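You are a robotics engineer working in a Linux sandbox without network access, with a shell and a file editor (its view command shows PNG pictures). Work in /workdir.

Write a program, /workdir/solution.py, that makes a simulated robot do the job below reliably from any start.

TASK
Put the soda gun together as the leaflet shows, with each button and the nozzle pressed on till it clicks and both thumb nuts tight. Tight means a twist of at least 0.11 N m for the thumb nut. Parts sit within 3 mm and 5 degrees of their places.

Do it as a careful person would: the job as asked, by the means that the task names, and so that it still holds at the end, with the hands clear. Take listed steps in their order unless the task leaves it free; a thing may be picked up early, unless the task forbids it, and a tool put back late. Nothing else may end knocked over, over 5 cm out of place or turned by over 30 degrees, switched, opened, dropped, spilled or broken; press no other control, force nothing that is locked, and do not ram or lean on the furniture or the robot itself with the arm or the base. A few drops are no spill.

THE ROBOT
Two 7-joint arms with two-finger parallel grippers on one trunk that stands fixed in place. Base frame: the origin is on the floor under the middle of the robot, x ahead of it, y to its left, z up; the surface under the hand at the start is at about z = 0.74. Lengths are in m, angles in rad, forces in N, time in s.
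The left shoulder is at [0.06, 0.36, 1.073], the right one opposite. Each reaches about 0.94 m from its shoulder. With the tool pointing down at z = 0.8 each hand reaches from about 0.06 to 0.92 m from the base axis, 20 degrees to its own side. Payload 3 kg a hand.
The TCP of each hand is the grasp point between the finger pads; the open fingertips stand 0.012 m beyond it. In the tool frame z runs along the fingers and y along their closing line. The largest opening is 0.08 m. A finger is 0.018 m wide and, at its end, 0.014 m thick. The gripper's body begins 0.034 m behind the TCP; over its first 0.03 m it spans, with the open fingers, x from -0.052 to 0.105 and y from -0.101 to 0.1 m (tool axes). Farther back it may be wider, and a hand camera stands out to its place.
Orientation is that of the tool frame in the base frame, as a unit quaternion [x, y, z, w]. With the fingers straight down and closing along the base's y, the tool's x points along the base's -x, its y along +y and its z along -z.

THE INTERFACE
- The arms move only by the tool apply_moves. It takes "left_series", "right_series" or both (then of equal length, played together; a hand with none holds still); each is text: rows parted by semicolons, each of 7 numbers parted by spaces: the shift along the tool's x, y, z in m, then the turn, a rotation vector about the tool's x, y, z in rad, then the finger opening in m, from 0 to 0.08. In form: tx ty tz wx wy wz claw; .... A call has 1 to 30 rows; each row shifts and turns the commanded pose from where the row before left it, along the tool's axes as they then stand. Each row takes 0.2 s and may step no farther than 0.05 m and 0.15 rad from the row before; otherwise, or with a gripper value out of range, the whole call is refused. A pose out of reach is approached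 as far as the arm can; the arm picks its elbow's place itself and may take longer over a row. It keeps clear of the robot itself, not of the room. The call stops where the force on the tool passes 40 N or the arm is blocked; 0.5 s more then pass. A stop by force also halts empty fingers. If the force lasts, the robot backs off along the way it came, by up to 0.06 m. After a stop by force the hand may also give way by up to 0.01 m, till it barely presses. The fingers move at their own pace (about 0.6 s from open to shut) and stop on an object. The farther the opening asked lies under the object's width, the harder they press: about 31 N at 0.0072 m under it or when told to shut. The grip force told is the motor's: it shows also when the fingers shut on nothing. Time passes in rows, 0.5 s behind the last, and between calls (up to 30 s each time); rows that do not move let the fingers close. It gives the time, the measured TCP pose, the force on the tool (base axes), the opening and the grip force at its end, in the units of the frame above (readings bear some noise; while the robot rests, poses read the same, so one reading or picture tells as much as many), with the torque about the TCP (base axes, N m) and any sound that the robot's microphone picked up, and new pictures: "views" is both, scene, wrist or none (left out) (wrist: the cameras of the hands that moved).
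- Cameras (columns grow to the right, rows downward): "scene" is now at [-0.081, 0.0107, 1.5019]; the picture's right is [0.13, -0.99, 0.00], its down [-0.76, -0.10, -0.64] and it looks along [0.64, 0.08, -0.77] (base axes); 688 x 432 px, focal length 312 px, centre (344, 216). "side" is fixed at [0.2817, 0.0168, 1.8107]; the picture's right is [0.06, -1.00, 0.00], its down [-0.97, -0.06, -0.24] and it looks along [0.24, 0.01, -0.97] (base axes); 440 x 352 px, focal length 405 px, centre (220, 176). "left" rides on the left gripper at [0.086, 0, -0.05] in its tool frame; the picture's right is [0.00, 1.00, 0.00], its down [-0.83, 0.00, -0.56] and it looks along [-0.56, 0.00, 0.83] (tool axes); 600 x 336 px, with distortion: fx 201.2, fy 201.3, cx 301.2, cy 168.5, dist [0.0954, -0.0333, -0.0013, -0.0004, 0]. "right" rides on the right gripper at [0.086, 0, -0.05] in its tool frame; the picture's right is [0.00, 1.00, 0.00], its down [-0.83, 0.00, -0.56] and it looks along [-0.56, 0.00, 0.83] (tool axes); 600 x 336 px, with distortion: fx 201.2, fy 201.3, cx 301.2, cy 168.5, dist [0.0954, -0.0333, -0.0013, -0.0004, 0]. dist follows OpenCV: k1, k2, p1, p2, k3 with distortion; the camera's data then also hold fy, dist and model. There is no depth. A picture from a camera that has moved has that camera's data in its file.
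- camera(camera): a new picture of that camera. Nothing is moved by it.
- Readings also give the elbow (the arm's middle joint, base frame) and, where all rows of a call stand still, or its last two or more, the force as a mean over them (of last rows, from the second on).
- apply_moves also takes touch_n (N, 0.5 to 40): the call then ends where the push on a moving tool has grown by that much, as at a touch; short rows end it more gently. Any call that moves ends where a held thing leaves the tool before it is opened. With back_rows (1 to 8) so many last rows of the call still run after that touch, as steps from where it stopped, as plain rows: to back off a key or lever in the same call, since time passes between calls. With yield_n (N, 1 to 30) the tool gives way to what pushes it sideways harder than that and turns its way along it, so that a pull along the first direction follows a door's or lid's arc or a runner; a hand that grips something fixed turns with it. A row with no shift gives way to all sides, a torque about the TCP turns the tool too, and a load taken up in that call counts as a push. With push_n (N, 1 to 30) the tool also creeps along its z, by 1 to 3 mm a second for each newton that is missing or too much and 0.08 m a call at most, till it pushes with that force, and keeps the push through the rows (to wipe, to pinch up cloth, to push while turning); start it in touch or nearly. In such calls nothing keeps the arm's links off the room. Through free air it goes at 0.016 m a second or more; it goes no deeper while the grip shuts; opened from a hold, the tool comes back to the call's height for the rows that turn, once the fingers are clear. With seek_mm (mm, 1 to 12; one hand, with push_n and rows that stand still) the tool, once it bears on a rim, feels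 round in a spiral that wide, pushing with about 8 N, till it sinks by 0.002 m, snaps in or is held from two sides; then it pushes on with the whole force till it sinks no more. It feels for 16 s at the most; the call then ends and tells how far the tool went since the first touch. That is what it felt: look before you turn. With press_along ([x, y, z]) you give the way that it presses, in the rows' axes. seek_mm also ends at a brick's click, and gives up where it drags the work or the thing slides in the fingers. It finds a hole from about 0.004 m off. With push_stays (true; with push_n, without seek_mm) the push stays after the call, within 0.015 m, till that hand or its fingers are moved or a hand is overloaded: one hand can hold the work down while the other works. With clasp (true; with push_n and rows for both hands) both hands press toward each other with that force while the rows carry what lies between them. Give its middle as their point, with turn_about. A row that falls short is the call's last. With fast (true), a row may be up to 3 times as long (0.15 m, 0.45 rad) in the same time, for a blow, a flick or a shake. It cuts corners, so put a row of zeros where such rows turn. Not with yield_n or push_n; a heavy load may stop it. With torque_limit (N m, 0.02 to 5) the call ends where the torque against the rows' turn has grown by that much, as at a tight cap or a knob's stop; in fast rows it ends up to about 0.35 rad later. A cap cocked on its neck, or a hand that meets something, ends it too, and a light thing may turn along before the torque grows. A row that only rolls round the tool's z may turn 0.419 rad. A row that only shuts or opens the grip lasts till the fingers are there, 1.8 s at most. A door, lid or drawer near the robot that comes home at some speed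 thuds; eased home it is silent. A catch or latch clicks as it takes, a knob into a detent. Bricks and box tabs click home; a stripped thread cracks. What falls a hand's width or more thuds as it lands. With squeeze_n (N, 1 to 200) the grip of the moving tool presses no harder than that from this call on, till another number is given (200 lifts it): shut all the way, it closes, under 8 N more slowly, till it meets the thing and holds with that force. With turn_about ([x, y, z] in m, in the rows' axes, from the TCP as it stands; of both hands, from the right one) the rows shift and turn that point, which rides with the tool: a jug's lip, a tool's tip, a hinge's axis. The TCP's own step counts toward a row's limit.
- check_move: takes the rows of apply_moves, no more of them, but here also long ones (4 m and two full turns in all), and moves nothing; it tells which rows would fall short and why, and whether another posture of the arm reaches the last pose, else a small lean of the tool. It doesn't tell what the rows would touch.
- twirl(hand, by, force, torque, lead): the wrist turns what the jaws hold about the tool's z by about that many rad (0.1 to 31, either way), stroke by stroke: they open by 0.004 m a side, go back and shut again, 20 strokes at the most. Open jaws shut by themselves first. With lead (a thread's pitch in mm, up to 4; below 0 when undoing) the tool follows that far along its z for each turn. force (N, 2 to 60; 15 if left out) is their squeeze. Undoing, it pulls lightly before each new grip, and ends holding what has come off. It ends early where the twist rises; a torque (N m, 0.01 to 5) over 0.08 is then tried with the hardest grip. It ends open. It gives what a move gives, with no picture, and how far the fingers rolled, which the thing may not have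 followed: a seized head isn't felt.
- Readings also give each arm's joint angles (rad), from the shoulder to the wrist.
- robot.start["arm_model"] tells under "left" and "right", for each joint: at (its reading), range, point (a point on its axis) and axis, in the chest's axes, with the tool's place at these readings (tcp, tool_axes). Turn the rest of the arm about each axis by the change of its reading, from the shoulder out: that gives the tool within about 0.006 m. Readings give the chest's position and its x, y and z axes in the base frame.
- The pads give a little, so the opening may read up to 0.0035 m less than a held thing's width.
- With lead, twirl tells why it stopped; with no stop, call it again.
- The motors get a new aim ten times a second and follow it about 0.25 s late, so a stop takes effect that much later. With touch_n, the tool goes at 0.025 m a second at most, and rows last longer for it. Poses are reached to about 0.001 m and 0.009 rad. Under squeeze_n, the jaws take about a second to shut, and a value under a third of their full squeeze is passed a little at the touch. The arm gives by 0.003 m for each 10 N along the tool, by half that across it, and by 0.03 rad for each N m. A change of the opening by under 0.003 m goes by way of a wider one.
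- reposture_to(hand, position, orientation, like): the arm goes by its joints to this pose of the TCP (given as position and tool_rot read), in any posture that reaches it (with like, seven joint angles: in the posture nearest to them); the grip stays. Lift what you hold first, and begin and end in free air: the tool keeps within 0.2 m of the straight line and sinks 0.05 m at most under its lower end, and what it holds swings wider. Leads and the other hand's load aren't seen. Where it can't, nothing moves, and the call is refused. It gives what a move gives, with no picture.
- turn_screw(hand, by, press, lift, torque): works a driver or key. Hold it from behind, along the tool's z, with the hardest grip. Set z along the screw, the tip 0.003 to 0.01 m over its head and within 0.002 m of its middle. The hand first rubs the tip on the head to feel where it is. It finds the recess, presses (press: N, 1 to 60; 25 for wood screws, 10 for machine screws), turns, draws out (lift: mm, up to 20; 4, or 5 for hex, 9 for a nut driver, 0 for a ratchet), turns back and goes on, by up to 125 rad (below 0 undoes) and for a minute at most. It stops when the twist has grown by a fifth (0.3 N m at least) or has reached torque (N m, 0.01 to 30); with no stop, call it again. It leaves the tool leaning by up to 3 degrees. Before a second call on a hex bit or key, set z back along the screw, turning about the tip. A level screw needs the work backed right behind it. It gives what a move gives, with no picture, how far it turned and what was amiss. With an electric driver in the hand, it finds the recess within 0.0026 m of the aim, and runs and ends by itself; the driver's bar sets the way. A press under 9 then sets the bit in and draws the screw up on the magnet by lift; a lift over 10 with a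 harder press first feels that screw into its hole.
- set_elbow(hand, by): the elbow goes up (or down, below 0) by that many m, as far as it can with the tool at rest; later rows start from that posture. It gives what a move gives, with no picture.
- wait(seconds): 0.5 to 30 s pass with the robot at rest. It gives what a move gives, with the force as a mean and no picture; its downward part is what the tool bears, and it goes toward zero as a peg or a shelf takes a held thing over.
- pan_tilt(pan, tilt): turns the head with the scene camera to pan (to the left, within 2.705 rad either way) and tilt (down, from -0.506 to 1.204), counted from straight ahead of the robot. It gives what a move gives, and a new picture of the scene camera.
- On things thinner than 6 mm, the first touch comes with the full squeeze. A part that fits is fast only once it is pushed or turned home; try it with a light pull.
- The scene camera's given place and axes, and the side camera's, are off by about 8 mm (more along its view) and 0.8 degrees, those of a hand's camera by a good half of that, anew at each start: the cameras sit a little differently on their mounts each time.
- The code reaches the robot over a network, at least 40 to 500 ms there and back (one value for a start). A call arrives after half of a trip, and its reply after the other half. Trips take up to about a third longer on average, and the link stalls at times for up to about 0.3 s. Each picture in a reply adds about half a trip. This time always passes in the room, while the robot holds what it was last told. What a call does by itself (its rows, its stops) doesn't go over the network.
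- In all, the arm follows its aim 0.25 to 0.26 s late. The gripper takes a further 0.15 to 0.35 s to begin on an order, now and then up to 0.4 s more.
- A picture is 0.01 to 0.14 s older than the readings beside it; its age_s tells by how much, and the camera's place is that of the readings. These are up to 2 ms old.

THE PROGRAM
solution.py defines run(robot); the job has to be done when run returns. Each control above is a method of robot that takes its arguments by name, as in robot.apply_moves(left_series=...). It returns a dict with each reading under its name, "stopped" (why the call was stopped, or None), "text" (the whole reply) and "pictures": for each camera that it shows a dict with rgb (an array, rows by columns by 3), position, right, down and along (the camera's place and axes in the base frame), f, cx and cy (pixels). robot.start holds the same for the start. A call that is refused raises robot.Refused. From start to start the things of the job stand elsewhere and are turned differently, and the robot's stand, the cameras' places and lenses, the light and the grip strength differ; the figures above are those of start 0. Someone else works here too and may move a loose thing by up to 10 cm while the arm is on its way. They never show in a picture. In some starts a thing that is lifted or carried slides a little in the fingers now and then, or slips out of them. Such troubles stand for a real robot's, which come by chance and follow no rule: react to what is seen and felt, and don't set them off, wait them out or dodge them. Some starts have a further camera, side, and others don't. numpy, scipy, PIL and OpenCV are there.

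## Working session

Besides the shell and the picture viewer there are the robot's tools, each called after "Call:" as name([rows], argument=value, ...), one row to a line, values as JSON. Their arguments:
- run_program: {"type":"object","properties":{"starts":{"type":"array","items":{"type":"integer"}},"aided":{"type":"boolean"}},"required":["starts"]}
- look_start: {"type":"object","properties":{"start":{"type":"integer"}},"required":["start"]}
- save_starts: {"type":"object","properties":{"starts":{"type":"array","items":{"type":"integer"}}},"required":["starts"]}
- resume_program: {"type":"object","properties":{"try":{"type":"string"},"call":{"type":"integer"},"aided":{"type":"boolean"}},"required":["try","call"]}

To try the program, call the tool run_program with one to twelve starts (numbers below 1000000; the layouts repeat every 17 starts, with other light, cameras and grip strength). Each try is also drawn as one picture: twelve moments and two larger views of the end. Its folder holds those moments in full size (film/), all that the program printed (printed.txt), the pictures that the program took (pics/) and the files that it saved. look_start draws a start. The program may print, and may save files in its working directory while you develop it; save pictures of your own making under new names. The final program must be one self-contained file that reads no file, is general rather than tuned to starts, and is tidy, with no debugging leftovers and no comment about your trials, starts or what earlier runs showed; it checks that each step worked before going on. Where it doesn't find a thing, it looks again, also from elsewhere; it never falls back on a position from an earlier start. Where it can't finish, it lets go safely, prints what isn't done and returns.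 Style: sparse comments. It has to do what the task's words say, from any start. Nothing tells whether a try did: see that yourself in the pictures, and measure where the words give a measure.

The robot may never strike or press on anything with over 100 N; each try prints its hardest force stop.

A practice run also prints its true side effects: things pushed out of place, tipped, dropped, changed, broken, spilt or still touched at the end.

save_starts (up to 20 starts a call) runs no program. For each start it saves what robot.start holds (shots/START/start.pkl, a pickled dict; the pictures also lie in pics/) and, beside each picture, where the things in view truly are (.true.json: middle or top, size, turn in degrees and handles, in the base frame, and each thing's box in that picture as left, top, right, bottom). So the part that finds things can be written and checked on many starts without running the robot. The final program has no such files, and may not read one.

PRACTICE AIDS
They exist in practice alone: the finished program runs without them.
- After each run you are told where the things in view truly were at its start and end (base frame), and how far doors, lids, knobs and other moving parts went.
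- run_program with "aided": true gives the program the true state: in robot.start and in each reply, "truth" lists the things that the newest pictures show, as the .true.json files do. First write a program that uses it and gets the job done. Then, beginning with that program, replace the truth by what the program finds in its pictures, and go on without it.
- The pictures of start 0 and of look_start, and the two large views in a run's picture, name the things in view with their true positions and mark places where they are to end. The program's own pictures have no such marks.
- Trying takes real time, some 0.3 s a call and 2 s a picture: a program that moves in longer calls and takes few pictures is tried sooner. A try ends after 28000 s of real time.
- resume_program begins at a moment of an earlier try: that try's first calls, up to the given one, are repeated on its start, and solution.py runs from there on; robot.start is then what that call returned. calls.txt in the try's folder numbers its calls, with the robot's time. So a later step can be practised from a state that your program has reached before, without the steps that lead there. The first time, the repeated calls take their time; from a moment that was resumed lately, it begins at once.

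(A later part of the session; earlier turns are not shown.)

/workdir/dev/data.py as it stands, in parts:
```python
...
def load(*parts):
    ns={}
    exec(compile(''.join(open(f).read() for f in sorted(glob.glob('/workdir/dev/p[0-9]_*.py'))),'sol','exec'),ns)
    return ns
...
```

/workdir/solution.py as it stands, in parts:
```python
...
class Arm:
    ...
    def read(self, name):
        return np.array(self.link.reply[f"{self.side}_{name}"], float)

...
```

Call:
run_program(starts=[121,122,123,124,125,126,127,128,129,130,131,132])

```text
start 121: the program ran to its end; ended at 1043 s after 383 calls; force stops 0; side effects: none; picture: runs/034_start121/film.png
truly, at the start (base frame, m): button plate middle [0.696, -0.252, 0.744], turned -37.0 degrees; red button middle [0.491, 0.177, 0.748], turned 142.0 degrees; green button middle [0.77, 0.117, 0.748], turned 55.0 degrees; blue button middle [0.555, 0.14, 0.748], turned -62.0 degrees; yellow button middle [0.583, 0.256, 0.748], turned 28.0 degrees; white button middle [0.586, 0.363, 0.748], turned -154.0 degrees; orange button middle [0.528, -0.001, 0.748], turned -70.0 degrees; thumb nut middle [0.614, 0.036, 0.75], turned -108.0 degrees; thumb nut middle [0.691, 0.159, 0.75], turned -23.0 degrees; nozzle middle [0.723, 0.255, 0.765], turned -177.0 degrees; yellow dasher middle [0.623, 0.493, 0.776], turned 90.0 degrees; nozzle rest middle [0.724, 0.246, 0.747], turned -79.0 degrees; red dasher middle [0.623, 0.551, 0.776], turned 90.0 degrees
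truly, at the end (base frame, m): button plate middle [0.734, 0.021, 0.81], turned -90.0 degrees; red button middle [0.746, 0.046, 0.816], turned 134.0 degrees; green button middle [0.746, 0.02, 0.816], turned -103.0 degrees; blue button middle [0.746, -0.006, 0.816], turned -112.0 degrees; yellow button middle [0.72, 0.046, 0.816], turned 10.0 degrees; white button middle [0.72, 0.02, 0.816], turned 146.0 degrees; orange button middle [0.72, -0.006, 0.816], turned -79.0 degrees; thumb nut middle [0.733, -0.035, 0.825], turned -143.0 degrees; thumb nut middle [0.733, 0.075, 0.825], turned -64.0 degrees; nozzle middle [0.733, 0.115, 0.787], turned -164.0 degrees
plate: the right arm was stopped: stopped in row 3 (right hand): the held thing left the tool; the commanded pose is now the measured one
The soda gun is assembled.

start 122: the program ran to its end; ended at 948 s after 312 calls; force stops 0; side effects: none; picture: runs/034_start122/film.png
truly, at the start (base frame, m): button plate middle [0.577, -0.021, 0.744], turned -23.0 degrees; red button middle [0.847, 0.22, 0.748], turned 34.0 degrees; green button middle [0.576, 0.141, 0.748], turned -96.0 degrees; blue button middle [0.692, 0.071, 0.748], turned 176.0 degrees; yellow button middle [0.669, 0.286, 0.748], turned -98.0 degrees; white button middle [0.853, 0.344, 0.748], turned -116.0 degrees; orange button middle [0.733, 0.154, 0.748], turned -53.0 degrees; thumb nut middle [0.683, 0.155, 0.75], turned -160.0 degrees; thumb nut middle [0.615, -0.303, 0.75], turned 64.0 degrees; nozzle middle [0.761, 0.242, 0.765], turned -164.0 degrees; nozzle rest middle [0.765, 0.234, 0.747], turned -67.0 degrees; yellow dasher middle [0.673, 0.493, 0.776], turned 90.0 degrees
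truly, at the end (base frame, m): button plate middle [0.782, 0.021, 0.81], turned -90.0 degrees; red button middle [0.796, 0.046, 0.816], turned 7.0 degrees; green button middle [0.796, 0.02, 0.816], turned -105.0 degrees; blue button middle [0.796, -0.006, 0.816], turned 168.0 degrees; yellow button middle [0.77, 0.046, 0.816], turned -117.0 degrees; white button middle [0.77, 0.02, 0.816], turned -143.0 degrees; orange button middle [0.77, -0.006, 0.816], turned -80.0 degrees; thumb nut middle [0.783, 0.075, 0.825], turned 110.0 degrees; thumb nut middle [0.783, -0.035, 0.825], turned 23.0 degrees; nozzle middle [0.783, 0.115, 0.787], turned -2.0 degrees
The soda gun is assembled.

start 123: the program ran to its end; ended at 1815 s after 853 calls; force stops 0; side effects: none; picture: runs/034_start123/film.png
truly, at the start (base frame, m): button plate middle [0.515, -0.119, 0.744], turned -29.0 degrees; red button middle [0.761, 0.051, 0.748], turned -114.0 degrees; green button middle [0.599, 0.057, 0.748], turned -120.0 degrees; blue button middle [0.561, 0.116, 0.748], turned -44.0 degrees; yellow button middle [0.756, 0.288, 0.748], turned 141.0 degrees; white button middle [0.505, 0.126, 0.748], turned 86.0 degrees; orange button middle [0.625, -0.025, 0.748], turned 1.0 degrees; thumb nut middle [0.625, -0.15, 0.75], turned -94.0 degrees; thumb nut middle [0.66, -0.111, 0.75], turned -1.0 degrees; nozzle middle [0.776, 0.211, 0.765], turned 176.0 degrees; yellow dasher middle [0.623, 0.393, 0.776], turned 90.0 degrees; nozzle rest middle [0.776, 0.202, 0.747], turned -86.0 degrees; dust cap middle [0.708, 0.405, 0.75], turned 90.0 degrees; red dasher middle [0.623, 0.451, 0.776], turned 90.0 degrees; dust cap middle [0.768, 0.405, 0.75], turned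 90.0 degrees; dust cap middle [0.708, 0.465, 0.75], turned 90.0 degrees
truly, at the end (base frame, m): button plate middle [0.733, -0.08, 0.81], turned 89.0 degrees; red button middle [0.746, -0.054, 0.816], turned -65.0 degrees; green button middle [0.746, -0.08, 0.816], turned -154.0 degrees; blue button middle [0.746, -0.106, 0.816], turned -42.0 degrees; yellow button middle [0.72, -0.054, 0.816], turned 132.0 degrees; white button middle [0.72, -0.08, 0.816], turned 61.0 degrees; orange button middle [0.72, -0.106, 0.816], turned 41.0 degrees; thumb nut middle [0.625, -0.15, 0.75], turned -94.0 degrees; thumb nut middle [0.66, -0.111, 0.75], turned -1.0 degrees; nozzle middle [0.776, 0.211, 0.765], turned 176.0 degrees; yellow dasher middle [0.623, 0.393, 0.776], turned 90.0 degrees; red dasher middle [0.623, 0.451, 0.776], turned 90.0 degrees
white: the right arm was stopped: stopped in row 2 (right hand): the held thing left the tool; the commanded pose is now the measured one
white: the right arm was stopped: stopped in row 3 (right hand): the held thing left the tool; the commanded pose is now the measured one
plate: it does not go down over the buttons
plate: it is not in sight
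plate: it is not in sight
plate: it is not in sight
plate: it is not in sight
plate: it is not in sight
plate: it is not in sight
plate: it is not in sight
Stopped: the plate can't be fitted
Not done: plate, front nut, rear nut, nozzle

start 124: the program ran to its end; ended at 951 s after 348 calls; force stops 0; side effects: none; picture: runs/034_start124/film.png
truly, at the start (base frame, m): button plate middle [0.44, -0.092, 0.744], turned 71.0 degrees; red button middle [0.566, 0.122, 0.748], turned -32.0 degrees; green button middle [0.509, 0.257, 0.748], turned -45.0 degrees; blue button middle [0.615, 0.167, 0.748], turned 178.0 degrees; yellow button middle [0.635, 0.272, 0.748], turned -157.0 degrees; white button middle [0.752, 0.137, 0.748], turned 8.0 degrees; orange button middle [0.598, -0.019, 0.748], turned -114.0 degrees; thumb nut middle [0.815, 0.186, 0.75], turned 139.0 degrees; thumb nut middle [0.724, -0.21, 0.75], turned 109.0 degrees; nozzle middle [0.768, 0.3, 0.765], turned 168.0 degrees; yellow dasher middle [0.573, 0.493, 0.776], turned 90.0 degrees; leaflet middle [0.933, -0.078, 0.873], turned -98.0 degrees; red dasher middle [0.573, 0.551, 0.776], turned 90.0 degrees; nozzle rest middle [0.767, 0.291, 0.747], turned -94.0 degrees; dust cap middle [0.658, 0.505, 0.75], turned 90.0 degrees; drying block middle [0.573, 0.58, 0.75], turned -90.0 degrees
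truly, at the end (base frame, m): button plate middle [0.683, 0.02, 0.81], turned 90.0 degrees; red button middle [0.696, 0.046, 0.816], turned -70.0 degrees; green button middle [0.696, 0.02, 0.816], turned -56.0 degrees; blue button middle [0.696, -0.006, 0.816], turned 169.0 degrees; yellow button middle [0.67, 0.046, 0.816], turned -176.0 degrees; white button middle [0.67, 0.02, 0.816], turned 56.0 degrees; orange button middle [0.67, -0.006, 0.816], turned -74.0 degrees; thumb nut middle [0.683, 0.075, 0.825], turned 60.0 degrees; thumb nut middle [0.683, -0.035, 0.825], turned 138.0 degrees; nozzle middle [0.683, 0.115, 0.787], turned -111.0 degrees; yellow dasher middle [0.573, 0.493, 0.776], turned 90.0 degrees
The soda gun is assembled.

start 125: the program ran to its end; ended at 1206 s after 445 calls; force stops 0; side effects: none; picture: runs/034_start125/film.png
truly, at the start (base frame, m): button plate middle [0.453, -0.31, 0.744], turned -70.0 degrees; red button middle [0.357, 0.183, 0.748], turned -78.0 degrees; green button middle [0.708, 0.17, 0.748], turned -11.0 degrees; blue button middle [0.448, 0.105, 0.748], turned -133.0 degrees; yellow button middle [0.534, 0.097, 0.748], turned -24.0 degrees; white button middle [0.503, 0.197, 0.748], turned 42.0 degrees; orange button middle [0.721, 0.005, 0.748], turned -81.0 degrees; thumb nut middle [0.42, -0.186, 0.75], turned -70.0 degrees; thumb nut middle [0.349, 0.006, 0.75], turned -18.0 degrees; nozzle middle [0.639, 0.111, 0.765], turned 141.0 degrees; nozzle rest middle [0.635, 0.103, 0.747], turned -121.0 degrees; yellow dasher middle [0.523, 0.443, 0.776], turned 90.0 degrees; dust cap middle [0.608, 0.455, 0.75], turned 90.0 degrees; red dasher middle [0.523, 0.501, 0.776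], turned 90.0 degrees; dust cap middle [0.668, 0.455, 0.75], turned 90.0 degrees; drying block middle [0.523, 0.53, 0.75], turned -90.0 degrees
truly, at the end (base frame, m): button plate middle [0.633, -0.03, 0.81], turned -90.0 degrees; red button middle [0.646, -0.004, 0.816], turned -84.0 degrees; green button middle [0.646, -0.03, 0.816], turned -46.0 degrees; blue button middle [0.646, -0.056, 0.816], turned -124.0 degrees; yellow button middle [0.62, -0.004, 0.816], turned -25.0 degrees; white button middle [0.62, -0.03, 0.816], turned 31.0 degrees; orange button middle [0.62, -0.056, 0.816], turned 91.0 degrees; thumb nut middle [0.633, -0.085, 0.825], turned -102.0 degrees; thumb nut middle [0.633, 0.025, 0.825], turned -22.0 degrees; nozzle middle [0.633, 0.065, 0.787], turned 180.0 degrees; yellow dasher middle [0.523, 0.443, 0.776], turned 90.0 degrees; red dasher middle [0.523, 0.501, 0.776], turned 90.0 degrees; purple dasher middle [0.523, 0.559, 0.776], turned 90.0 degrees; drying block middle [0.523, 0.53, 0.75], turned -90.0 degrees
orange: the left arm was stopped: stopped (left hand): the held thing left the tool; the commanded pose is now the measured one
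plate: the right arm was stopped: stopped in row 16 (right hand): the held thing left the tool; the commanded pose is now the measured one
The soda gun is assembled.

start 126: the program ran to its end; ended at 1038 s after 378 calls; force stops 0; side effects: none; picture: runs/034_start126/film.png
truly, at the start (base frame, m): button plate middle [0.595, -0.397, 0.744], turned -1.0 degrees; red button middle [0.604, -0.233, 0.748], turned -172.0 degrees; green button middle [0.714, 0.044, 0.748], turned -16.0 degrees; blue button middle [0.603, -0.017, 0.748], turned -21.0 degrees; yellow button middle [0.727, 0.003, 0.748], turned -170.0 degrees; white button middle [0.794, -0.041, 0.748], turned 1.0 degrees; orange button middle [0.612, 0.043, 0.748], turned 52.0 degrees; thumb nut middle [0.585, -0.141, 0.75], turned -106.0 degrees; thumb nut middle [0.559, -0.263, 0.75], turned 58.0 degrees; nozzle middle [0.637, 0.157, 0.765], turned -149.0 degrees; nozzle rest middle [0.642, 0.15, 0.747], turned -51.0 degrees; yellow dasher middle [0.573, 0.343, 0.776], turned 90.0 degrees; red dasher middle [0.573, 0.401, 0.776], turned 90.0 degrees; dust cap middle [0.658, 0.355, 0.75], turned 90.0 degrees
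truly, at the end (base frame, m): button plate middle [0.683, -0.13, 0.81], turned 90.0 degrees; red button middle [0.696, -0.104, 0.816], turned -144.0 degrees; green button middle [0.696, -0.13, 0.816], turned -84.0 degrees; blue button middle [0.696, -0.156, 0.816], turned 63.0 degrees; yellow button middle [0.67, -0.104, 0.816], turned -146.0 degrees; white button middle [0.67, -0.13, 0.816], turned -125.0 degrees; orange button middle [0.67, -0.156, 0.816], turned 32.0 degrees; thumb nut middle [0.683, -0.075, 0.825], turned -143.0 degrees; thumb nut middle [0.683, -0.185, 0.825], turned 14.0 degrees; nozzle middle [0.683, -0.035, 0.787], turned -37.0 degrees; red dasher middle [0.573, 0.401, 0.776], turned 90.0 degrees; yellow dasher middle [0.573, 0.343, 0.776], turned 90.0 degrees; purple dasher middle [0.573, 0.459, 0.776], turned 90.0 degrees; drying block middle [0.573, 0.43, 0.75], turned -90.0 degrees; green dasher middle [0.573, 0.517, 0.776], turned 90.0 degrees
The soda gun is assembled.

start 127: the program ran to its end; ended at 1032 s after 357 calls; force stops 0; side effects: none; picture: runs/034_start127/film.png
truly, at the start (base frame, m): button plate middle [0.561, -0.222, 0.744], turned 126.0 degrees; red button middle [0.678, 0.044, 0.748], turned 122.0 degrees; green button middle [0.459, 0.004, 0.748], turned -177.0 degrees; blue button middle [0.418, 0.092, 0.748], turned 63.0 degrees; yellow button middle [0.411, 0.005, 0.748], turned -11.0 degrees; white button middle [0.551, -0.006, 0.748], turned 54.0 degrees; orange button middle [0.532, 0.202, 0.748], turned 87.0 degrees; thumb nut middle [0.646, 0.003, 0.75], turned 99.0 degrees; thumb nut middle [0.539, -0.094, 0.75], turned 24.0 degrees; nozzle middle [0.611, 0.149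, 0.765], turned -163.0 degrees; nozzle rest middle [0.615, 0.141, 0.747], turned -66.0 degrees; yellow dasher middle [0.573, 0.393, 0.776], turned 90.0 degrees; dust cap middle [0.658, 0.405, 0.75], turned 90.0 degrees; dust cap middle [0.718, 0.405, 0.75], turned 90.0 degrees; red dasher middle [0.573, 0.451, 0.776], turned 90.0 degrees
truly, at the end (base frame, m): button plate middle [0.682, -0.08, 0.81], turned -90.0 degrees; red button middle [0.696, -0.054, 0.816], turned 128.0 degrees; green button middle [0.696, -0.08, 0.816], turned -151.0 degrees; blue button middle [0.696, -0.106, 0.816], turned 72.0 degrees; yellow button middle [0.67, -0.054, 0.816], turned -26.0 degrees; white button middle [0.67, -0.08, 0.816], turned 65.0 degrees; orange button middle [0.67, -0.106, 0.816], turned 77.0 degrees; thumb nut middle [0.683, -0.025, 0.825], turned -20.0 degrees; thumb nut middle [0.683, -0.135, 0.825], turned -29.0 degrees; nozzle middle [0.683, 0.015, 0.787], turned -6.0 degrees; yellow dasher middle [0.573, 0.393, 0.776], turned 90.0 degrees; red dasher middle [0.573, 0.451, 0.776], turned 90.0 degrees; purple dasher middle [0.573, 0.509, 0.776], turned 90.0 degrees; drying block middle [0.573, 0.48, 0.75], turned -90.0 degrees
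The soda gun is assembled.

start 128: the program ran to its end; ended at 1236 s after 429 calls; force stops 0; side effects: none; picture: runs/034_start128/film.png
truly, at the start (base frame, m): button plate middle [0.439, -0.29, 0.744], turned -123.0 degrees; red button middle [0.596, -0.006, 0.748], turned 113.0 degrees; green button middle [0.588, -0.09, 0.748], turned -98.0 degrees; blue button middle [0.785, -0.042, 0.748], turned 135.0 degrees; yellow button middle [0.616, 0.041, 0.748], turned 130.0 degrees; white button middle [0.664, -0.18, 0.748], turned -124.0 degrees; orange button middle [0.445, -0.049, 0.748], turned -73.0 degrees; thumb nut middle [0.708, -0.375, 0.75], turned -97.0 degrees; thumb nut middle [0.626, -0.136, 0.75], turned -159.0 degrees; nozzle middle [0.683, 0.111, 0.765], turned 177.0 degrees; nozzle rest middle [0.683, 0.102, 0.747], turned -85.0 degrees; yellow dasher middle [0.623, 0.343, 0.776], turned 90.0 degrees; red dasher middle [0.623, 0.401, 0.776], turned 90.0 degrees; dust cap middle [0.708, 0.355, 0.75], turned 90.0 degrees; drying block middle [0.623, 0.43, 0.75], turned -90.0 degrees; dust cap middle [0.768, 0.355, 0.75], turned 90.0 degrees
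truly, at the end (base frame, m): button plate middle [0.733, -0.129, 0.81], turned -90.0 degrees; red button middle [0.746, -0.104, 0.816], turned 117.0 degrees; green button middle [0.746, -0.13, 0.816], turned -40.0 degrees; blue button middle [0.746, -0.156, 0.816], turned -30.0 degrees; yellow button middle [0.72, -0.104, 0.816], turned 122.0 degrees; white button middle [0.72, -0.13, 0.816], turned -83.0 degrees; orange button middle [0.72, -0.156, 0.816], turned -83.0 degrees; thumb nut middle [0.733, -0.185, 0.825], turned 164.0 degrees; thumb nut middle [0.733, -0.075, 0.825], turned 177.0 degrees; nozzle middle [0.733, -0.034, 0.788], turned -106.0 degrees; red dasher middle [0.623, 0.401, 0.776], turned 90.0 degrees; yellow dasher middle [0.623, 0.343, 0.776], turned 90.0 degrees; purple dasher middle [0.623, 0.459, 0.776], turned 90.0 degrees
The soda gun is assembled.

start 129: the program ran to its end; ended at 1008 s after 364 calls; force stops 0; side effects: none; picture: runs/034_start129/film.png
truly, at the start (base frame, m): button plate middle [0.398, -0.276, 0.744], turned 138.0 degrees; red button middle [0.549, 0.039, 0.748], turned 34.0 degrees; green button middle [0.457, 0.008, 0.748], turned -59.0 degrees; blue button middle [0.454, 0.1, 0.748], turned 81.0 degrees; yellow button middle [0.762, 0.125, 0.748], turned 130.0 degrees; white button middle [0.352, 0.21, 0.748], turned -21.0 degrees; orange button middle [0.592, 0.372, 0.748], turned 100.0 degrees; thumb nut middle [0.537, -0.151, 0.75], turned -38.0 degrees; thumb nut middle [0.563, 0.125, 0.75], turned 54.0 degrees; nozzle middle [0.667, 0.228, 0.765], turned 147.0 degrees; nozzle rest middle [0.663, 0.22, 0.747], turned -115.0 degrees; yellow dasher middle [0.523, 0.443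, 0.776], turned 90.0 degrees; leaflet middle [0.811, -0.147, 0.873], turned -91.0 degrees; dust cap middle [0.608, 0.455, 0.75], turned 90.0 degrees; red dasher middle [0.523, 0.501, 0.776], turned 90.0 degrees; dust cap middle [0.668, 0.455, 0.75], turned 90.0 degrees
truly, at the end (base frame, m): button plate middle [0.633, -0.03, 0.81], turned 90.0 degrees; red button middle [0.646, -0.004, 0.816], turned 36.0 degrees; green button middle [0.646, -0.03, 0.816], turned -73.0 degrees; blue button middle [0.646, -0.056, 0.816], turned 91.0 degrees; yellow button middle [0.62, -0.004, 0.816], turned 124.0 degrees; white button middle [0.62, -0.03, 0.816], turned -31.0 degrees; orange button middle [0.62, -0.056, 0.816], turned 56.0 degrees; thumb nut middle [0.633, -0.085, 0.825], turned -38.0 degrees; thumb nut middle [0.633, 0.025, 0.825], turned 30.0 degrees; nozzle middle [0.633, 0.065, 0.787], turned -179.0 degrees; yellow dasher middle [0.523, 0.443, 0.776], turned 90.0 degrees; red dasher middle [0.523, 0.501, 0.776], turned 90.0 degrees; purple dasher middle [0.523, 0.559, 0.776], turned 90.0 degrees; drying block middle [0.523, 0.53, 0.75], turned -90.0 degrees
The soda gun is assembled.

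start 130: the program ran to its end; ended at 984 s after 329 calls; force stops 0; side effects: none; picture: runs/034_start130/film.png
truly, at the start (base frame, m): button plate middle [0.57, -0.109, 0.744], turned -73.0 degrees; red button middle [0.676, 0.319, 0.748], turned -38.0 degrees; green button middle [0.756, 0.203, 0.748], turned 144.0 degrees; blue button middle [0.738, 0.26, 0.748], turned 78.0 degrees; yellow button middle [0.804, 0.298, 0.748], turned -141.0 degrees; white button middle [0.518, 0.223, 0.748], turned 136.0 degrees; orange button middle [0.498, 0.387, 0.748], turned 121.0 degrees; thumb nut middle [0.802, 0.102, 0.75], turned 130.0 degrees; thumb nut middle [0.67, -0.1, 0.75], turned 150.0 degrees; nozzle middle [0.738, 0.142, 0.765], turned 135.0 degrees; yellow dasher middle [0.623, 0.493, 0.776], turned 90.0 degrees; red dasher middle [0.623, 0.551, 0.776], turned 90.0 degrees; drying block middle [0.623, 0.58, 0.75], turned -90.0 degrees; dust cap middle [0.708, 0.505, 0.75], turned 90.0 degrees; purple dasher middle [0.623, 0.609, 0.776], turned 90.0 degrees; dust cap middle [0.708, 0.565, 0.75], turned 90.0 degrees
truly, at the end (base frame, m): button plate middle [0.733, 0.02, 0.81], turned -90.0 degrees; red button middle [0.746, 0.046, 0.816], turned -64.0 degrees; green button middle [0.746, 0.02, 0.816], turned -179.0 degrees; blue button middle [0.746, -0.006, 0.816], turned 65.0 degrees; yellow button middle [0.72, 0.046, 0.816], turned -163.0 degrees; white button middle [0.72, 0.02, 0.816], turned 125.0 degrees; orange button middle [0.72, -0.006, 0.816], turned 87.0 degrees; thumb nut middle [0.733, 0.075, 0.825], turned 68.0 degrees; thumb nut middle [0.733, -0.035, 0.825], turned 125.0 degrees; nozzle middle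 [0.733, 0.115, 0.787], turned -3.0 degrees
The soda gun is assembled.

start 131: the program ran to its end; ended at 967 s after 320 calls; force stops 0; side effects: none; picture: runs/034_start131/film.png
truly, at the start (base frame, m): button plate middle [0.475, -0.258, 0.744], turned 167.0 degrees; red button middle [0.586, -0.114, 0.748], turned -85.0 degrees; green button middle [0.585, -0.268, 0.748], turned 24.0 degrees; blue button middle [0.597, -0.157, 0.748], turned -100.0 degrees; yellow button middle [0.526, 0.135, 0.748], turned 134.0 degrees; white button middle [0.79, 0.063, 0.748], turned -151.0 degrees; orange button middle [0.582, 0.145, 0.748], turned -137.0 degrees; thumb nut middle [0.801, -0.107, 0.75], turned -53.0 degrees; thumb nut middle [0.671, -0.365, 0.75], turned 173.0 degrees; nozzle middle [0.583, 0.034, 0.765], turned -162.0 degrees; nozzle rest middle [0.587, 0.026, 0.747], turned -64.0 degrees; yellow dasher middle [0.573, 0.393, 0.776], turned 90.0 degrees; dust cap middle [0.658, 0.405, 0.75], turned 90.0 degrees; red dasher middle [0.573, 0.451, 0.776], turned 90.0 degrees
truly, at the end (base frame, m): button plate middle [0.684, -0.08, 0.81], turned -90.0 degrees; red button middle [0.696, -0.054, 0.816], turned -18.0 degrees; green button middle [0.696, -0.08, 0.816], turned 59.0 degrees; blue button middle [0.696, -0.106, 0.816], turned -75.0 degrees; yellow button middle [0.67, -0.054, 0.816], turned 119.0 degrees; white button middle [0.67, -0.08, 0.816], turned -180.0 degrees; orange button middle [0.67, -0.106, 0.816], turned -141.0 degrees; thumb nut middle [0.683, -0.025, 0.825], turned 172.0 degrees; thumb nut middle [0.683, -0.135, 0.825], turned 93.0 degrees; nozzle middle [0.683, 0.015, 0.787], turned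 -138.0 degrees; yellow dasher middle [0.573, 0.393, 0.776], turned 90.0 degrees; red dasher middle [0.573, 0.451, 0.776], turned 90.0 degrees; purple dasher middle [0.573, 0.509, 0.776], turned 90.0 degrees; drying block middle [0.573, 0.48, 0.75], turned -90.0 degrees
The soda gun is assembled.

start 132: the program ran to its end; ended at 1097 s after 396 calls; force stops 0; side effects: none; picture: runs/034_start132/film.png
truly, at the start (base frame, m): button plate middle [0.515, -0.248, 0.744], turned -59.0 degrees; red button middle [0.41, 0.044, 0.748], turned -38.0 degrees; green button middle [0.506, 0.045, 0.748], turned 91.0 degrees; blue button middle [0.484, -0.067, 0.748], turned 30.0 degrees; yellow button middle [0.807, -0.035, 0.748], turned -18.0 degrees; white button middle [0.745, 0.053, 0.748], turned 123.0 degrees; orange button middle [0.799, -0.174, 0.748], turned 100.0 degrees; thumb nut middle [0.689, -0.078, 0.75], turned 139.0 degrees; thumb nut middle [0.658, 0.033, 0.75], turned 40.0 degrees; nozzle middle [0.765, 0.124, 0.765], turned -167.0 degrees; nozzle rest middle [0.768, 0.115, 0.747], turned -69.0 degrees; yellow dasher middle [0.623, 0.343, 0.776], turned 90.0 degrees; dust cap middle [0.708, 0.355, 0.75], turned 90.0 degrees; dust cap middle [0.768, 0.355, 0.75], turned 90.0 degrees; red dasher middle [0.623, 0.401, 0.776], turned 90.0 degrees; dust cap middle [0.708, 0.415, 0.75], turned 90.0 degrees
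truly, at the end (base frame, m): button plate middle [0.733, -0.13, 0.81], turned -90.0 degrees; red button middle [0.746, -0.104, 0.816], turned -64.0 degrees; green button middle [0.746, -0.13, 0.816], turned 78.0 degrees; blue button middle [0.746, -0.156, 0.816], turned 28.0 degrees; yellow button middle [0.72, -0.104, 0.816], turned -147.0 degrees; white button middle [0.72, -0.13, 0.816], turned 119.0 degrees; orange button middle [0.72, -0.156, 0.816], turned 138.0 degrees; thumb nut middle [0.733, -0.185, 0.825], turned 128.0 degrees; thumb nut middle [0.733, -0.075, 0.825], turned -49.0 degrees; nozzle middle [0.733, -0.035, 0.787], turned -5.0 degrees; red dasher middle [0.623, 0.401, 0.776], turned 90.0 degrees; yellow dasher middle [0.623, 0.343, 0.776], turned 90.0 degrees; purple dasher middle [0.623, 0.459, 0.776], turned 90.0 degrees
The soda gun is assembled.
```

```bash
cd /workdir && mkdir -p dev/old/v34 && cp dev/p*.py solution.py dev/old/v34/ && python3 - <<'E'
import glob,json,os
L=open('/workdir/runs/034_start123/calls.txt').read().splitlines()
for f in sorted(glob.glob('/workdir/runs/034_start123/pics/*.json'))[60:95]:
    d=json.load(open(f)); print(os.path.basename(f),d['position'],end=' | ')
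print(); print(' ; '.join(L[305:365]))
E
```

```text
301_left.json [0.6128, 0.0391, 1.1006] | 303_left.json [0.6188, 0.2505, 1.1092] | 308_right.json [0.5327, 0.0117, 0.9485] | 310_right.json [0.6043, -0.0145, 0.9499] | 319_right.json [0.5553, 0.0128, 0.8364] | 341_right.json [0.6978, 0.0443, 0.9512] | 343_right.json [0.6119, -0.1231, 0.9501] | 347_right.json [0.5392, -0.0298, 0.8373] | 363_right.json [0.558, -0.0289, 0.9495] | 365_right.json [0.4606, -0.2013, 0.9474] | 370_right.json [0.4392, -0.0761, 0.8353] | 378_right.json [0.7322, -0.1651, 0.9228] | 398_right.json [0.4671, -0.2496, 1.1146] | 400_right.json [0.4671, -0.0193, 1.1138] | 402_right.json [0.6132, -0.0394, 1.1031] | 404_right.json [0.6236, -0.2514, 1.1084] | 410_left.json [0.468, 0.2494, 1.1157] | 412_left.json [0.4704, 0.0214, 1.1141] | 414_left.json [0.612, 0.0406, 1.1026] | 417_left.json [0.617, 0.2493, 1.1118] | 421_right.json [0.6847, -0.0237, 0.9409] | 426_right.json [0.6439, -0.1341, 0.9161] | 428_right.json [0.7322, -0.17, 0.9601] | 430_right.json [0.8135, -0.1298, 0.9405] | 438_left.json [0.6486, -0.1463, 0.9421] | 443_left.json [0.6521, -0.046, 0.9167] | 445_left.json [0.7098, -0.002, 0.9608] | 450_left.json [0.7949, -0.0709, 0.9408] | 455_right.json [0.4093, -0.3511, 1.1145] | 457_right.json [0.4064, -0.1208, 1.115] | 459_right.json [0.5532, -0.1382, 1.103] | 461_right.json [0.5597, -0.3509, 1.1102] | 465_left.json [0.4094, 0.3492, 1.1156] | 467_left.json [0.4091, 0.1196, 1.1161] | 469_left.json [0.5526, 0.1414, 1.1033] | 
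306 602.5 s apply_moves ; 307 604.2 s apply_moves ; 308 606.9 s apply_moves ; 309 608.4 s apply_moves ; 310 609.8 s apply_moves ; 311 611.0 s apply_moves ; 312 613.7 s apply_moves ; 313 615.4 s apply_moves ; 314 616.6 s apply_moves ; 315 618.4 s apply_moves ; 316 622.0 s apply_moves ; 317 622.9 s apply_moves ; 318 625.1 s apply_moves ; 319 626.0 s apply_moves ; 320 628.3 s apply_moves ; 321 629.5 s apply_moves ; 322 632.4 s apply_moves ; 323 633.5 s apply_moves ; 324 634.3 s apply_moves ; 325 636.5 s apply_moves ; 326 637.6 s apply_moves ; 327 639.3 s apply_moves ; 328 641.0 s apply_moves ; 329 644.9 s reposture_to ; 330 647.7 s apply_moves ; 331 648.6 s apply_moves ; 332 650.8 s apply_moves ; 333 651.9 s apply_moves ; 334 653.0 s apply_moves ; 335 654.1 s apply_moves ; 336 655.2 s apply_moves ; 337 656.2 s apply_moves ; 338 657.3 s apply_moves ; 339 659.2 s apply_moves ; 340 676.5 s apply_moves ; 341 677.8 s apply_moves ; 342 679.1 s apply_moves ; 343 680.4 s apply_moves ; 344 681.6 s apply_moves ; 345 682.8 s apply_moves ; 346 684.4 s apply_moves ; 347 685.7 s apply_moves ; 348 686.8 s apply_moves ; 349 692.2 s apply_moves ; 350 693.1 s apply_moves ; 351 695.5 s apply_moves ; 352 696.3 s apply_moves ; 353 698.5 s apply_moves ; 354 699.4 s apply_moves ; 355 701.8 s apply_moves ; 356 702.6 s apply_moves ; 357 704.0 s apply_moves ; 358 705.1 s apply_moves ; 359 707.7 s reposture_to ; 360 708.8 s apply_moves ; 361 711.7 s apply_moves ; 362 712.6 s apply_moves ; 363 714.7 s apply_moves ; 364 715.6 s apply_moves ; 365 717.8 s apply_moves
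```

```bash
cd /workdir && ls dev && wc -l solution.py && cat dev/p7_job.py
```

```text
ba.py
base.py
brief.sh
build.sh
data.py
dbg.py
drops.py
e1.py
e10.py
e11.py
e12.py
e13.py
e14.py
e15.py
e16.py
e17.py
e18.py
e2.py
e3.py
e4.py
e5.py
e6.py
e7.py
e8.py
e9.py
geo.py
good1.py
gun0.pkl
gun0b.pkl
guns.pkl
ik.py
m0_6.npy
m0_9.npy
meas.py
meas2.py
mont.py
noz.pkl
nuts.py
old
p0_head.py
p1_view.py
p2_shape.py
p3_find.py
p4_arm.py
p5_plan.py
p6_bench.py
p7_job.py
scenes.pkl
slips.py
stances.pkl
t1.py
t10.py
t11.py
t12.py
t13.py
t14.py
t15.py
t16.py
t17.py
t18.py
t19.py
t2.py
t20.py
t21.py
t22.py
t23.py
t24.py
t25.py
t26.py
t27.py
t28.py
t29.py
t3.py
t30.py
t31.py
t32.py
t33.py
t34.py
t35.py
t36.py
t37.py
t38.py
t39.py
t4.py
t40.py
t41.py
t42.py
t43.py
t44.py
t5.py
t50.py
t51.py
t52.py
t53.py
t54.py
t55.py
t56.py
t57.py
t58.py
t59.py
t6.py
t60.py
t61.py
t62.py
t63.py
t64.py
t7.py
t8.py
t9.py
unused.py
1331 solution.py


# ---------------------------------------------------------------- the job

OVER_BUTTONS = TABLE + 0.0885 + FINGERTIP
THREAD = 33  # rad that a nut turns at the least
DRAG = (0.01, 0.03, 0.06)
# The highest cost of a plan, attempt by attempt: a lower one leads to another way.
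DARING = (1.0, 0.9, 1.0, 0.8, 0.9, 1.0, 0.8, 1.0)


def is_home(plan):
    return gap(plan.take.p, plan.put.p) < 0.003


class Job(Bench):
    def __init__(self, robot):
        super().__init__(robot)
        self.held = None

    def plan_for(self, name, shifted, daring):
        """A plan that seats the part, rights it, or shifts it to a handier place; and whether it seats it."""
        kind, part, heights = kind_of(name), self.loose[name], self.heights(name)

        def plan(holds, target, target_heights, limit=daring):
            return choose_plan(self.arms, holds, GRIPS[kind][1], part, points_near(heights, part.p),
                               target, points_near(target_heights, target.p * [1, 1, 0]), limit)

        if part.propped:
            best = None
        elif part.shape.tilt:
            best = plan(holds_to_right(part.shape), self.free_spot(name, STANCES[kind][0]), heights)
        else:
            beside_gun = np.where(self.heights_of_gun() > 0, 0, heights)
            best = plan(holds_to_seat(kind), seat_of(self.gun, name), beside_gun)
        limit = daring if best is None else 0.0 if shifted else best.cost - (0.6 if part.shape.tilt else 0.3)
        shift = plan(holds_to_shift(kind, part.shape), self.free_spot(name, part.shape), heights, limit)
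        return shift or best, not shift and not part.shape.tilt

    def fetch(self, name, daring):
        """Takes the part in such a way that it can go straight to its seat, by plans that cost no more than daring."""
        doubted = shifted = False
        self.vacant = []
        for _ in range(12):
            if name not in self.loose:
                self.search(name)
            before = self.loose[name]
            plan, seating = self.plan_for(name, shifted, daring)
            arm = plan.arm if plan else self.arms[int(before.p[1] > 0)]
            arm.claw = GRIPS[kind_of(name)][1]
            if not self.sight(name, arm, plan.take.yaw if plan else 0.0):
                continue
            part = self.loose[name]
            turn = 0.0 if is_round(part.shape) else wrap(part.yaw - before.yaw)
            turn = wrap(2 * turn) / 2 if name == "plate" else turn
            if (part.shape is not before.shape or part.propped != before.propped
                    or gap(part.p, before.p) > 0.004 or abs(turn) > 0.15):
                continue
            if not plan:
                self.drag(name)
                continue
            plan = plan._replace(take=hand_on(part, plan.hold, plan.take.yaw + turn))
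            if not self.approach(name, plan) and not doubted:
                doubted = True
                self.disturbed.add(name)
                continue
            self.grasp(name, plan)
            if seating:
                return plan
            self.set_down(plan.put, plan.target)
            shifted = True
        raise Trouble("it can't be fetched")

    def drag(self, name):
        """Draws a part that no hand can grip toward the open, with the shut fingers pressed on it."""
        part, heights = self.loose[name], self.heights(name)
        room, around = distance_to(heights > 0.015), points_near(heights, part.p)
        way = max(map(heading, ALL_ROUND), key=lambda way: height_at(room, part.p + np.outer(DRAG, way)).sum())
        target = Thing(part.shape, part.p + way * DRAG[-1], part.yaw)
        plan = choose_plan(self.arms, holds_to_drag(part.shape), SHUT, part, around, target, around)
        if not plan:
            raise Trouble("no hand can get at it")
        arm = plan.arm
        arm.claw = SHUT
        self.travel(arm, plan.take.shifted(UP * 0.08))
        arm.go(plan.take.shifted(UP * 0.03), 0.001, touch_n=8)
        arm.feel_to(plan.take.shifted(-UP * 0.005), 3)
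        arm.push(arm.rows_to(arm.pose.shifted(way * DRAG[-1]), 0.004), -UP, 4)
        self.loose[name] = target
        self.disturbed.add(name)

    def approach(self, name, plan):
        """Brings the open hand just over the part; tells whether the part is still there."""
        self.travel(plan.arm, plan.take.shifted(UP * 0.08))
        plan.arm.go(plan.take.shifted(UP * 0.03), 0.001, touch_n=8)
        return still_there(plan.arm.look(), self.loose[name], name, self.things(name))

    def grasp(self, name, plan):
        part, (width, opening) = self.loose[name], GRIPS[kind_of(name)]
        plan.arm.go(plan.take, 0.001, touch_n=8)
        # Fingers that lean sideways would wedge the part against the table if they squeezed hard.
        plan.arm.set_claw(SHUT, squeeze_n=7 if plan.hold.roll else 200)
        self.held = name, plan
        askew = part.shape.tilt or part.propped or plan.hold.roll
        if not (0.008 < plan.arm.width < opening - 0.004 if askew else abs(plan.arm.width - width) < 0.0015):
            self.let_go(opening)
            raise Trouble("the fingers did not close on it as they should")
        del self.loose[name]
        # Drawn back along the fingers, a fallen part comes out from under an edge.
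        if name in self.disturbed and not is_home(plan) and plan.arm.tug(-plan.take.axes[:, 2], 0.02):
            self.let_go(opening)
            raise Trouble("it is caught")

    def bring_over(self, pose):
        """Carries the held part, no higher than it must go to clear the gun."""
        name, plan = self.held
        length = abs(plan.hold.ahead) + np.vstack(plan.target.shape.solids)[:, 0].max()
        hang = plan.hold.height + length * min(abs(plan.hold.pitch) + abs(plan.hold.turn), 1)
        self.travel(plan.arm, pose, self.heights_of_gun().max() + hang + (0.035 if name in self.disturbed else 0.015))
        if plan.arm.width < 0.008:
            raise Trouble("it has slipped out")

    def bring_to_gun(self, pose):
        """Comes in from the robot's side rather than along the parts that are already on."""
        self.bring_over(pose.shifted([-0.05, 0, 0]))
        self.bring_over(pose)

    def let_go(self, opening):
        arm = self.held[1].arm
        arm.set_claw(opening)
        self.held = None
        arm.move(arm.pose.shifted(UP * 0.04))

    def set_down(self, pose, spot):
        name, plan = self.held
        if name == "plate" and plan.hold.turn:
            self.turn_over(pose)
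        else:
            self.bring_over(pose.shifted(UP * 0.035))
            plan.arm.feel_to(pose.shifted(-UP * 0.015), 4)
        plan.arm.ease(-UP)
        self.loose[name] = spot
        self.disturbed.add(name)
        self.let_go(GRIPS[kind_of(name)][1])

    def turn_over(self, pose):
        """Stands the plate on its end and goes over it, so that it swivels in the fingers onto its other face."""
        plan = self.held[1]
        arm, across = plan.arm, -heading(pose.yaw) * np.sign(plan.hold.turn) * 0.1
        self.bring_over(pose.shifted(UP * 0.125))
        arm.feel_to(pose.shifted(UP * 0.05), 3)
        arm.set_claw(SHUT, squeeze_n=7)
        arm.push(arm.rows_to(arm.pose.shifted(across), 0.004), -UP, 4)
        arm.feel_to(pose.shifted(across + UP * 0.003), 4)

    def unload(self):
        """Puts down what a failed step has left in the hand."""
        if self.held:
            name, plan = self.held
            plan.arm.set_claw(SHUT)
            if plan.arm.width > 0.008 and plan.arm.tug(UP, 0.005):
                self.let_go(GRIPS[kind_of(name)][1])
            elif plan.arm.width > 0.008:
                spot = self.free_spot(name, plan.target.shape)
                poses = [hand_on(spot, plan.hold, yaw, plan.hold.turn) for yaw in ALL_ROUND]
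                around = points_near(self.heights(name), spot.p)
                self.set_down(best_pose(plan.arm, poses, around, GRIPS[kind_of(name)][1])[1] or poses[0], spot)
            self.held = None

    def click_on(self, plan, way, depth, forces):
        """From that far before the seat, presses the held part on till it clicks."""
        before = plan.put.shifted(-way * depth)
        plan.arm.go(before.shifted(-way * 0.007), 0.001, touch_n=8)
        plan.arm.go(before, 0.0007, touch_n=8)
        if not any(plan.arm.press(way, force, 4) for force in forces):
            plan.arm.move(before.shifted(-way * 0.007))
            raise Trouble("it did not click")

    def mount_button(self, plan):
        self.bring_to_gun(plan.put.shifted(UP * 0.03))
        self.click_on(plan, -UP, 0.0115, (20, 26, 26))
        self.let_go(0.022)

    def mount_plate(self, plan):
        arm, seat = plan.arm, plan.target
        self.bring_over(plan.put.shifted(UP * 0.05))
        view = arm.look()
        plate = Thing(PLATE, seat.p + arm.at - plan.put.p, seat.yaw + wrap(arm.pose.yaw - plan.put.yaw))
        if fit([view], plate, "plate", (6, 4, 3, 2, 1.5), lifted=True) < 0.5:
            raise Trouble("it has slipped in the fingers")
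        put = Pose(seat.world(plate.local(arm.at)), arm.pose.yaw + seat.yaw - plate.yaw, plan.hold.pitch)
        arm.go(put.shifted(UP * 0.022), 0.0006, touch_n=6)
        arm.feel_to(put.shifted(-UP * 0.002), 5)
        if arm.at[2] > put.p[2] + 0.0015:
            arm.press(-UP, 10, 3)
        arm.ease(-UP)
        if arm.at[2] > put.p[2] + 0.002:
            raise Trouble("it does not go down over the buttons")
        self.let_go(0.072)

    def mount_nut(self, plan):
        arm = plan.arm
        if not is_home(plan):
            self.bring_to_gun(plan.put.shifted(UP * 0.03))
            arm.go(plan.put.shifted(UP * 0.011), 0.0006, touch_n=6)
        for _ in range(3):
            arm.press(-UP, 8, 3)
            if arm.tug(UP, 0.004):
                break
        else:
            raise Trouble("it does not go onto the stud")
        if not self.turn_down(arm):
            for _ in range(4):
                if arm.link.call("twirl", hand=arm.side, by=-31, force=15, lead=-0.8)["stopped"]:
                    break
            raise Trouble("it does not turn down tight")
        # A slow turn with the hardest grip takes the twist safely past the mark.
        arm.set_claw(SHUT, squeeze_n=200)
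        arm.play([[0, 0, 0, 0, 0, 0.012]] * 25, torque_limit=0.4)
        self.let_go(GRIPS["nut"][1])

    def turn_down(self, arm):
        """Twirls the nut down its thread; tells whether it then stands the twist twice."""
        rolled, stood = 0.0, False
        for _ in range(9):
            reply = arm.link.call("twirl", hand=arm.side, by=13, force=15, torque=0.125, lead=0.8)
            # The hand sinks with the nut, and its fingertips would catch on the buttons.
            arm.claw = GRIPS["nut"][1]
            arm.go(arm.pose.shifted(UP * (OVER_BUTTONS - arm.at[2])), 0.001)
            rolled += reply["fingers rolled"]
            stands = "torque asked for" in str(reply["stopped"])
            if stood and stands and reply["fingers rolled"] < 0.5 and rolled > THREAD:
                return True
            stood = stands
        return False

    def mount_nozzle(self, plan):
        way = -heading(self.gun.yaw)
        self.bring_over(plan.put.shifted(UP * 0.06 - way * 0.025))
        self.click_on(plan, way, 0.018, (26, 30, 30))
        self.let_go(GRIPS["nozzle"][1])

    def assemble(self):
        self.learn()
        for name in ORDER:
            for daring in DARING:
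                try:
                    self.unload()
                    getattr(self, "mount_" + kind_of(name))(self.fetch(name, daring))
                    self.fitted[name] = seat_of(self.gun, name)
                    break
                except Trouble as trouble:
                    print(f"{name}: {trouble}")
                    self.disturbed.add(name)
            else:
                raise Trouble(f"the {name} can't be fitted")

    def retire(self):
        self.unload()
        for arm in self.arms:
            self.park(arm)


def run(robot):
    job = Job(robot)
    # Whatever ends the work, the hands let go and move clear.
    for step in (job.assemble, job.retire, job.retire):
        try:
            step()
        except Exception as trouble:
            print(f"Stopped: {trouble}")
    left = [name for name in ORDER if name not in job.fitted]
    print("Not done: " + ", ".join(left) if left else "The soda gun is assembled.")
```

```bash
cd /workdir && sed -n 335,365p runs/034_start123/calls.txt | cut -c1-330; ls runs/034_start123 runs/034_start123/pics | head -120 | tr '\n' ' '; cat runs/034_start123/printed.txt
```

```text
335 654.1 s apply_moves
336 655.2 s apply_moves
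337 656.2 s apply_moves
338 657.3 s apply_moves
339 659.2 s apply_moves
340 676.5 s apply_moves
341 677.8 s apply_moves
342 679.1 s apply_moves
343 680.4 s apply_moves
344 681.6 s apply_moves
345 682.8 s apply_moves
346 684.4 s apply_moves
347 685.7 s apply_moves
348 686.8 s apply_moves
349 692.2 s apply_moves
350 693.1 s apply_moves
351 695.5 s apply_moves
352 696.3 s apply_moves
353 698.5 s apply_moves
354 699.4 s apply_moves
355 701.8 s apply_moves
356 702.6 s apply_moves
357 704.0 s apply_moves
358 705.1 s apply_moves
359 707.7 s reposture_to
360 708.8 s apply_moves
361 711.7 s apply_moves
362 712.6 s apply_moves
363 714.7 s apply_moves
364 715.6 s apply_moves
365 717.8 s apply_moves
runs/034_start123: calls.txt film film.png pics printed.txt solution.py  runs/034_start123/pics: 000_left.json 000_left.png 000_right.json 000_right.png 000_scene.json 000_scene.png 000_side.json 000_side.png 005_right.json 005_right.png 007_right.json 007_right.png 010_right.json 010_right.png 012_right.json 012_right.png 018_left.json 018_left.png 020_left.json 020_left.png 023_left.json 023_left.png 025_left.json 025_left.png 031_right.json 031_right.png 037_right.json 037_right.png 040_right.json 040_right.png 042_right.json 042_right.png 051_left.json 051_left.png 057_left.json 057_left.png 060_left.json 060_left.png 066_left.json 066_left.png 069_left.json 069_left.png 074_left.json 074_left.png 081_left.json 081_left.png 103_right.json 103_right.png 105_right.json 105_right.png 113_right.json 113_right.png 133_left.json 133_left.png 135_left.json 135_left.png 141_left.json 141_left.png 155_left.json 155_left.png 157_left.json 157_left.png 163_left.json 163_left.png 183_left.json 183_left.png 185_left.json 185_left.png 193_left.json 193_left.png 208_left.json 208_left.png 211_left.json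 211_left.png 215_left.json 215_left.png 218_left.json 218_left.png 221_left.json 221_left.png 225_right.json 225_right.png 231_right.json 231_right.png 236_right.json 236_right.png 245_right.json 245_right.png 247_right.json 247_right.png 249_right.json 249_right.png 251_right.json 251_right.png 256_left.json 256_left.png 258_left.json 258_left.png 260_left.json 260_left.png 262_left.json 262_left.png 267_right.json 267_right.png 272_right.json 272_right.png 278_right.json 278_right.png 286_right.json 286_right.png 288_right.json white: the right arm was stopped: stopped in row 2 (right hand): the held thing left the tool; the commanded pose is now the measured one
white: the right arm was stopped: stopped in row 3 (right hand): the held thing left the tool; the commanded pose is now the measured one
plate: it does not go down over the buttons
plate: it is not in sight
plate: it is not in sight
plate: it is not in sight
plate: it is not in sight
plate: it is not in sight
plate: it is not in sight
plate: it is not in sight
Stopped: the plate can't be fitted
Not done: plate, front nut, rear nut, nozzle
```

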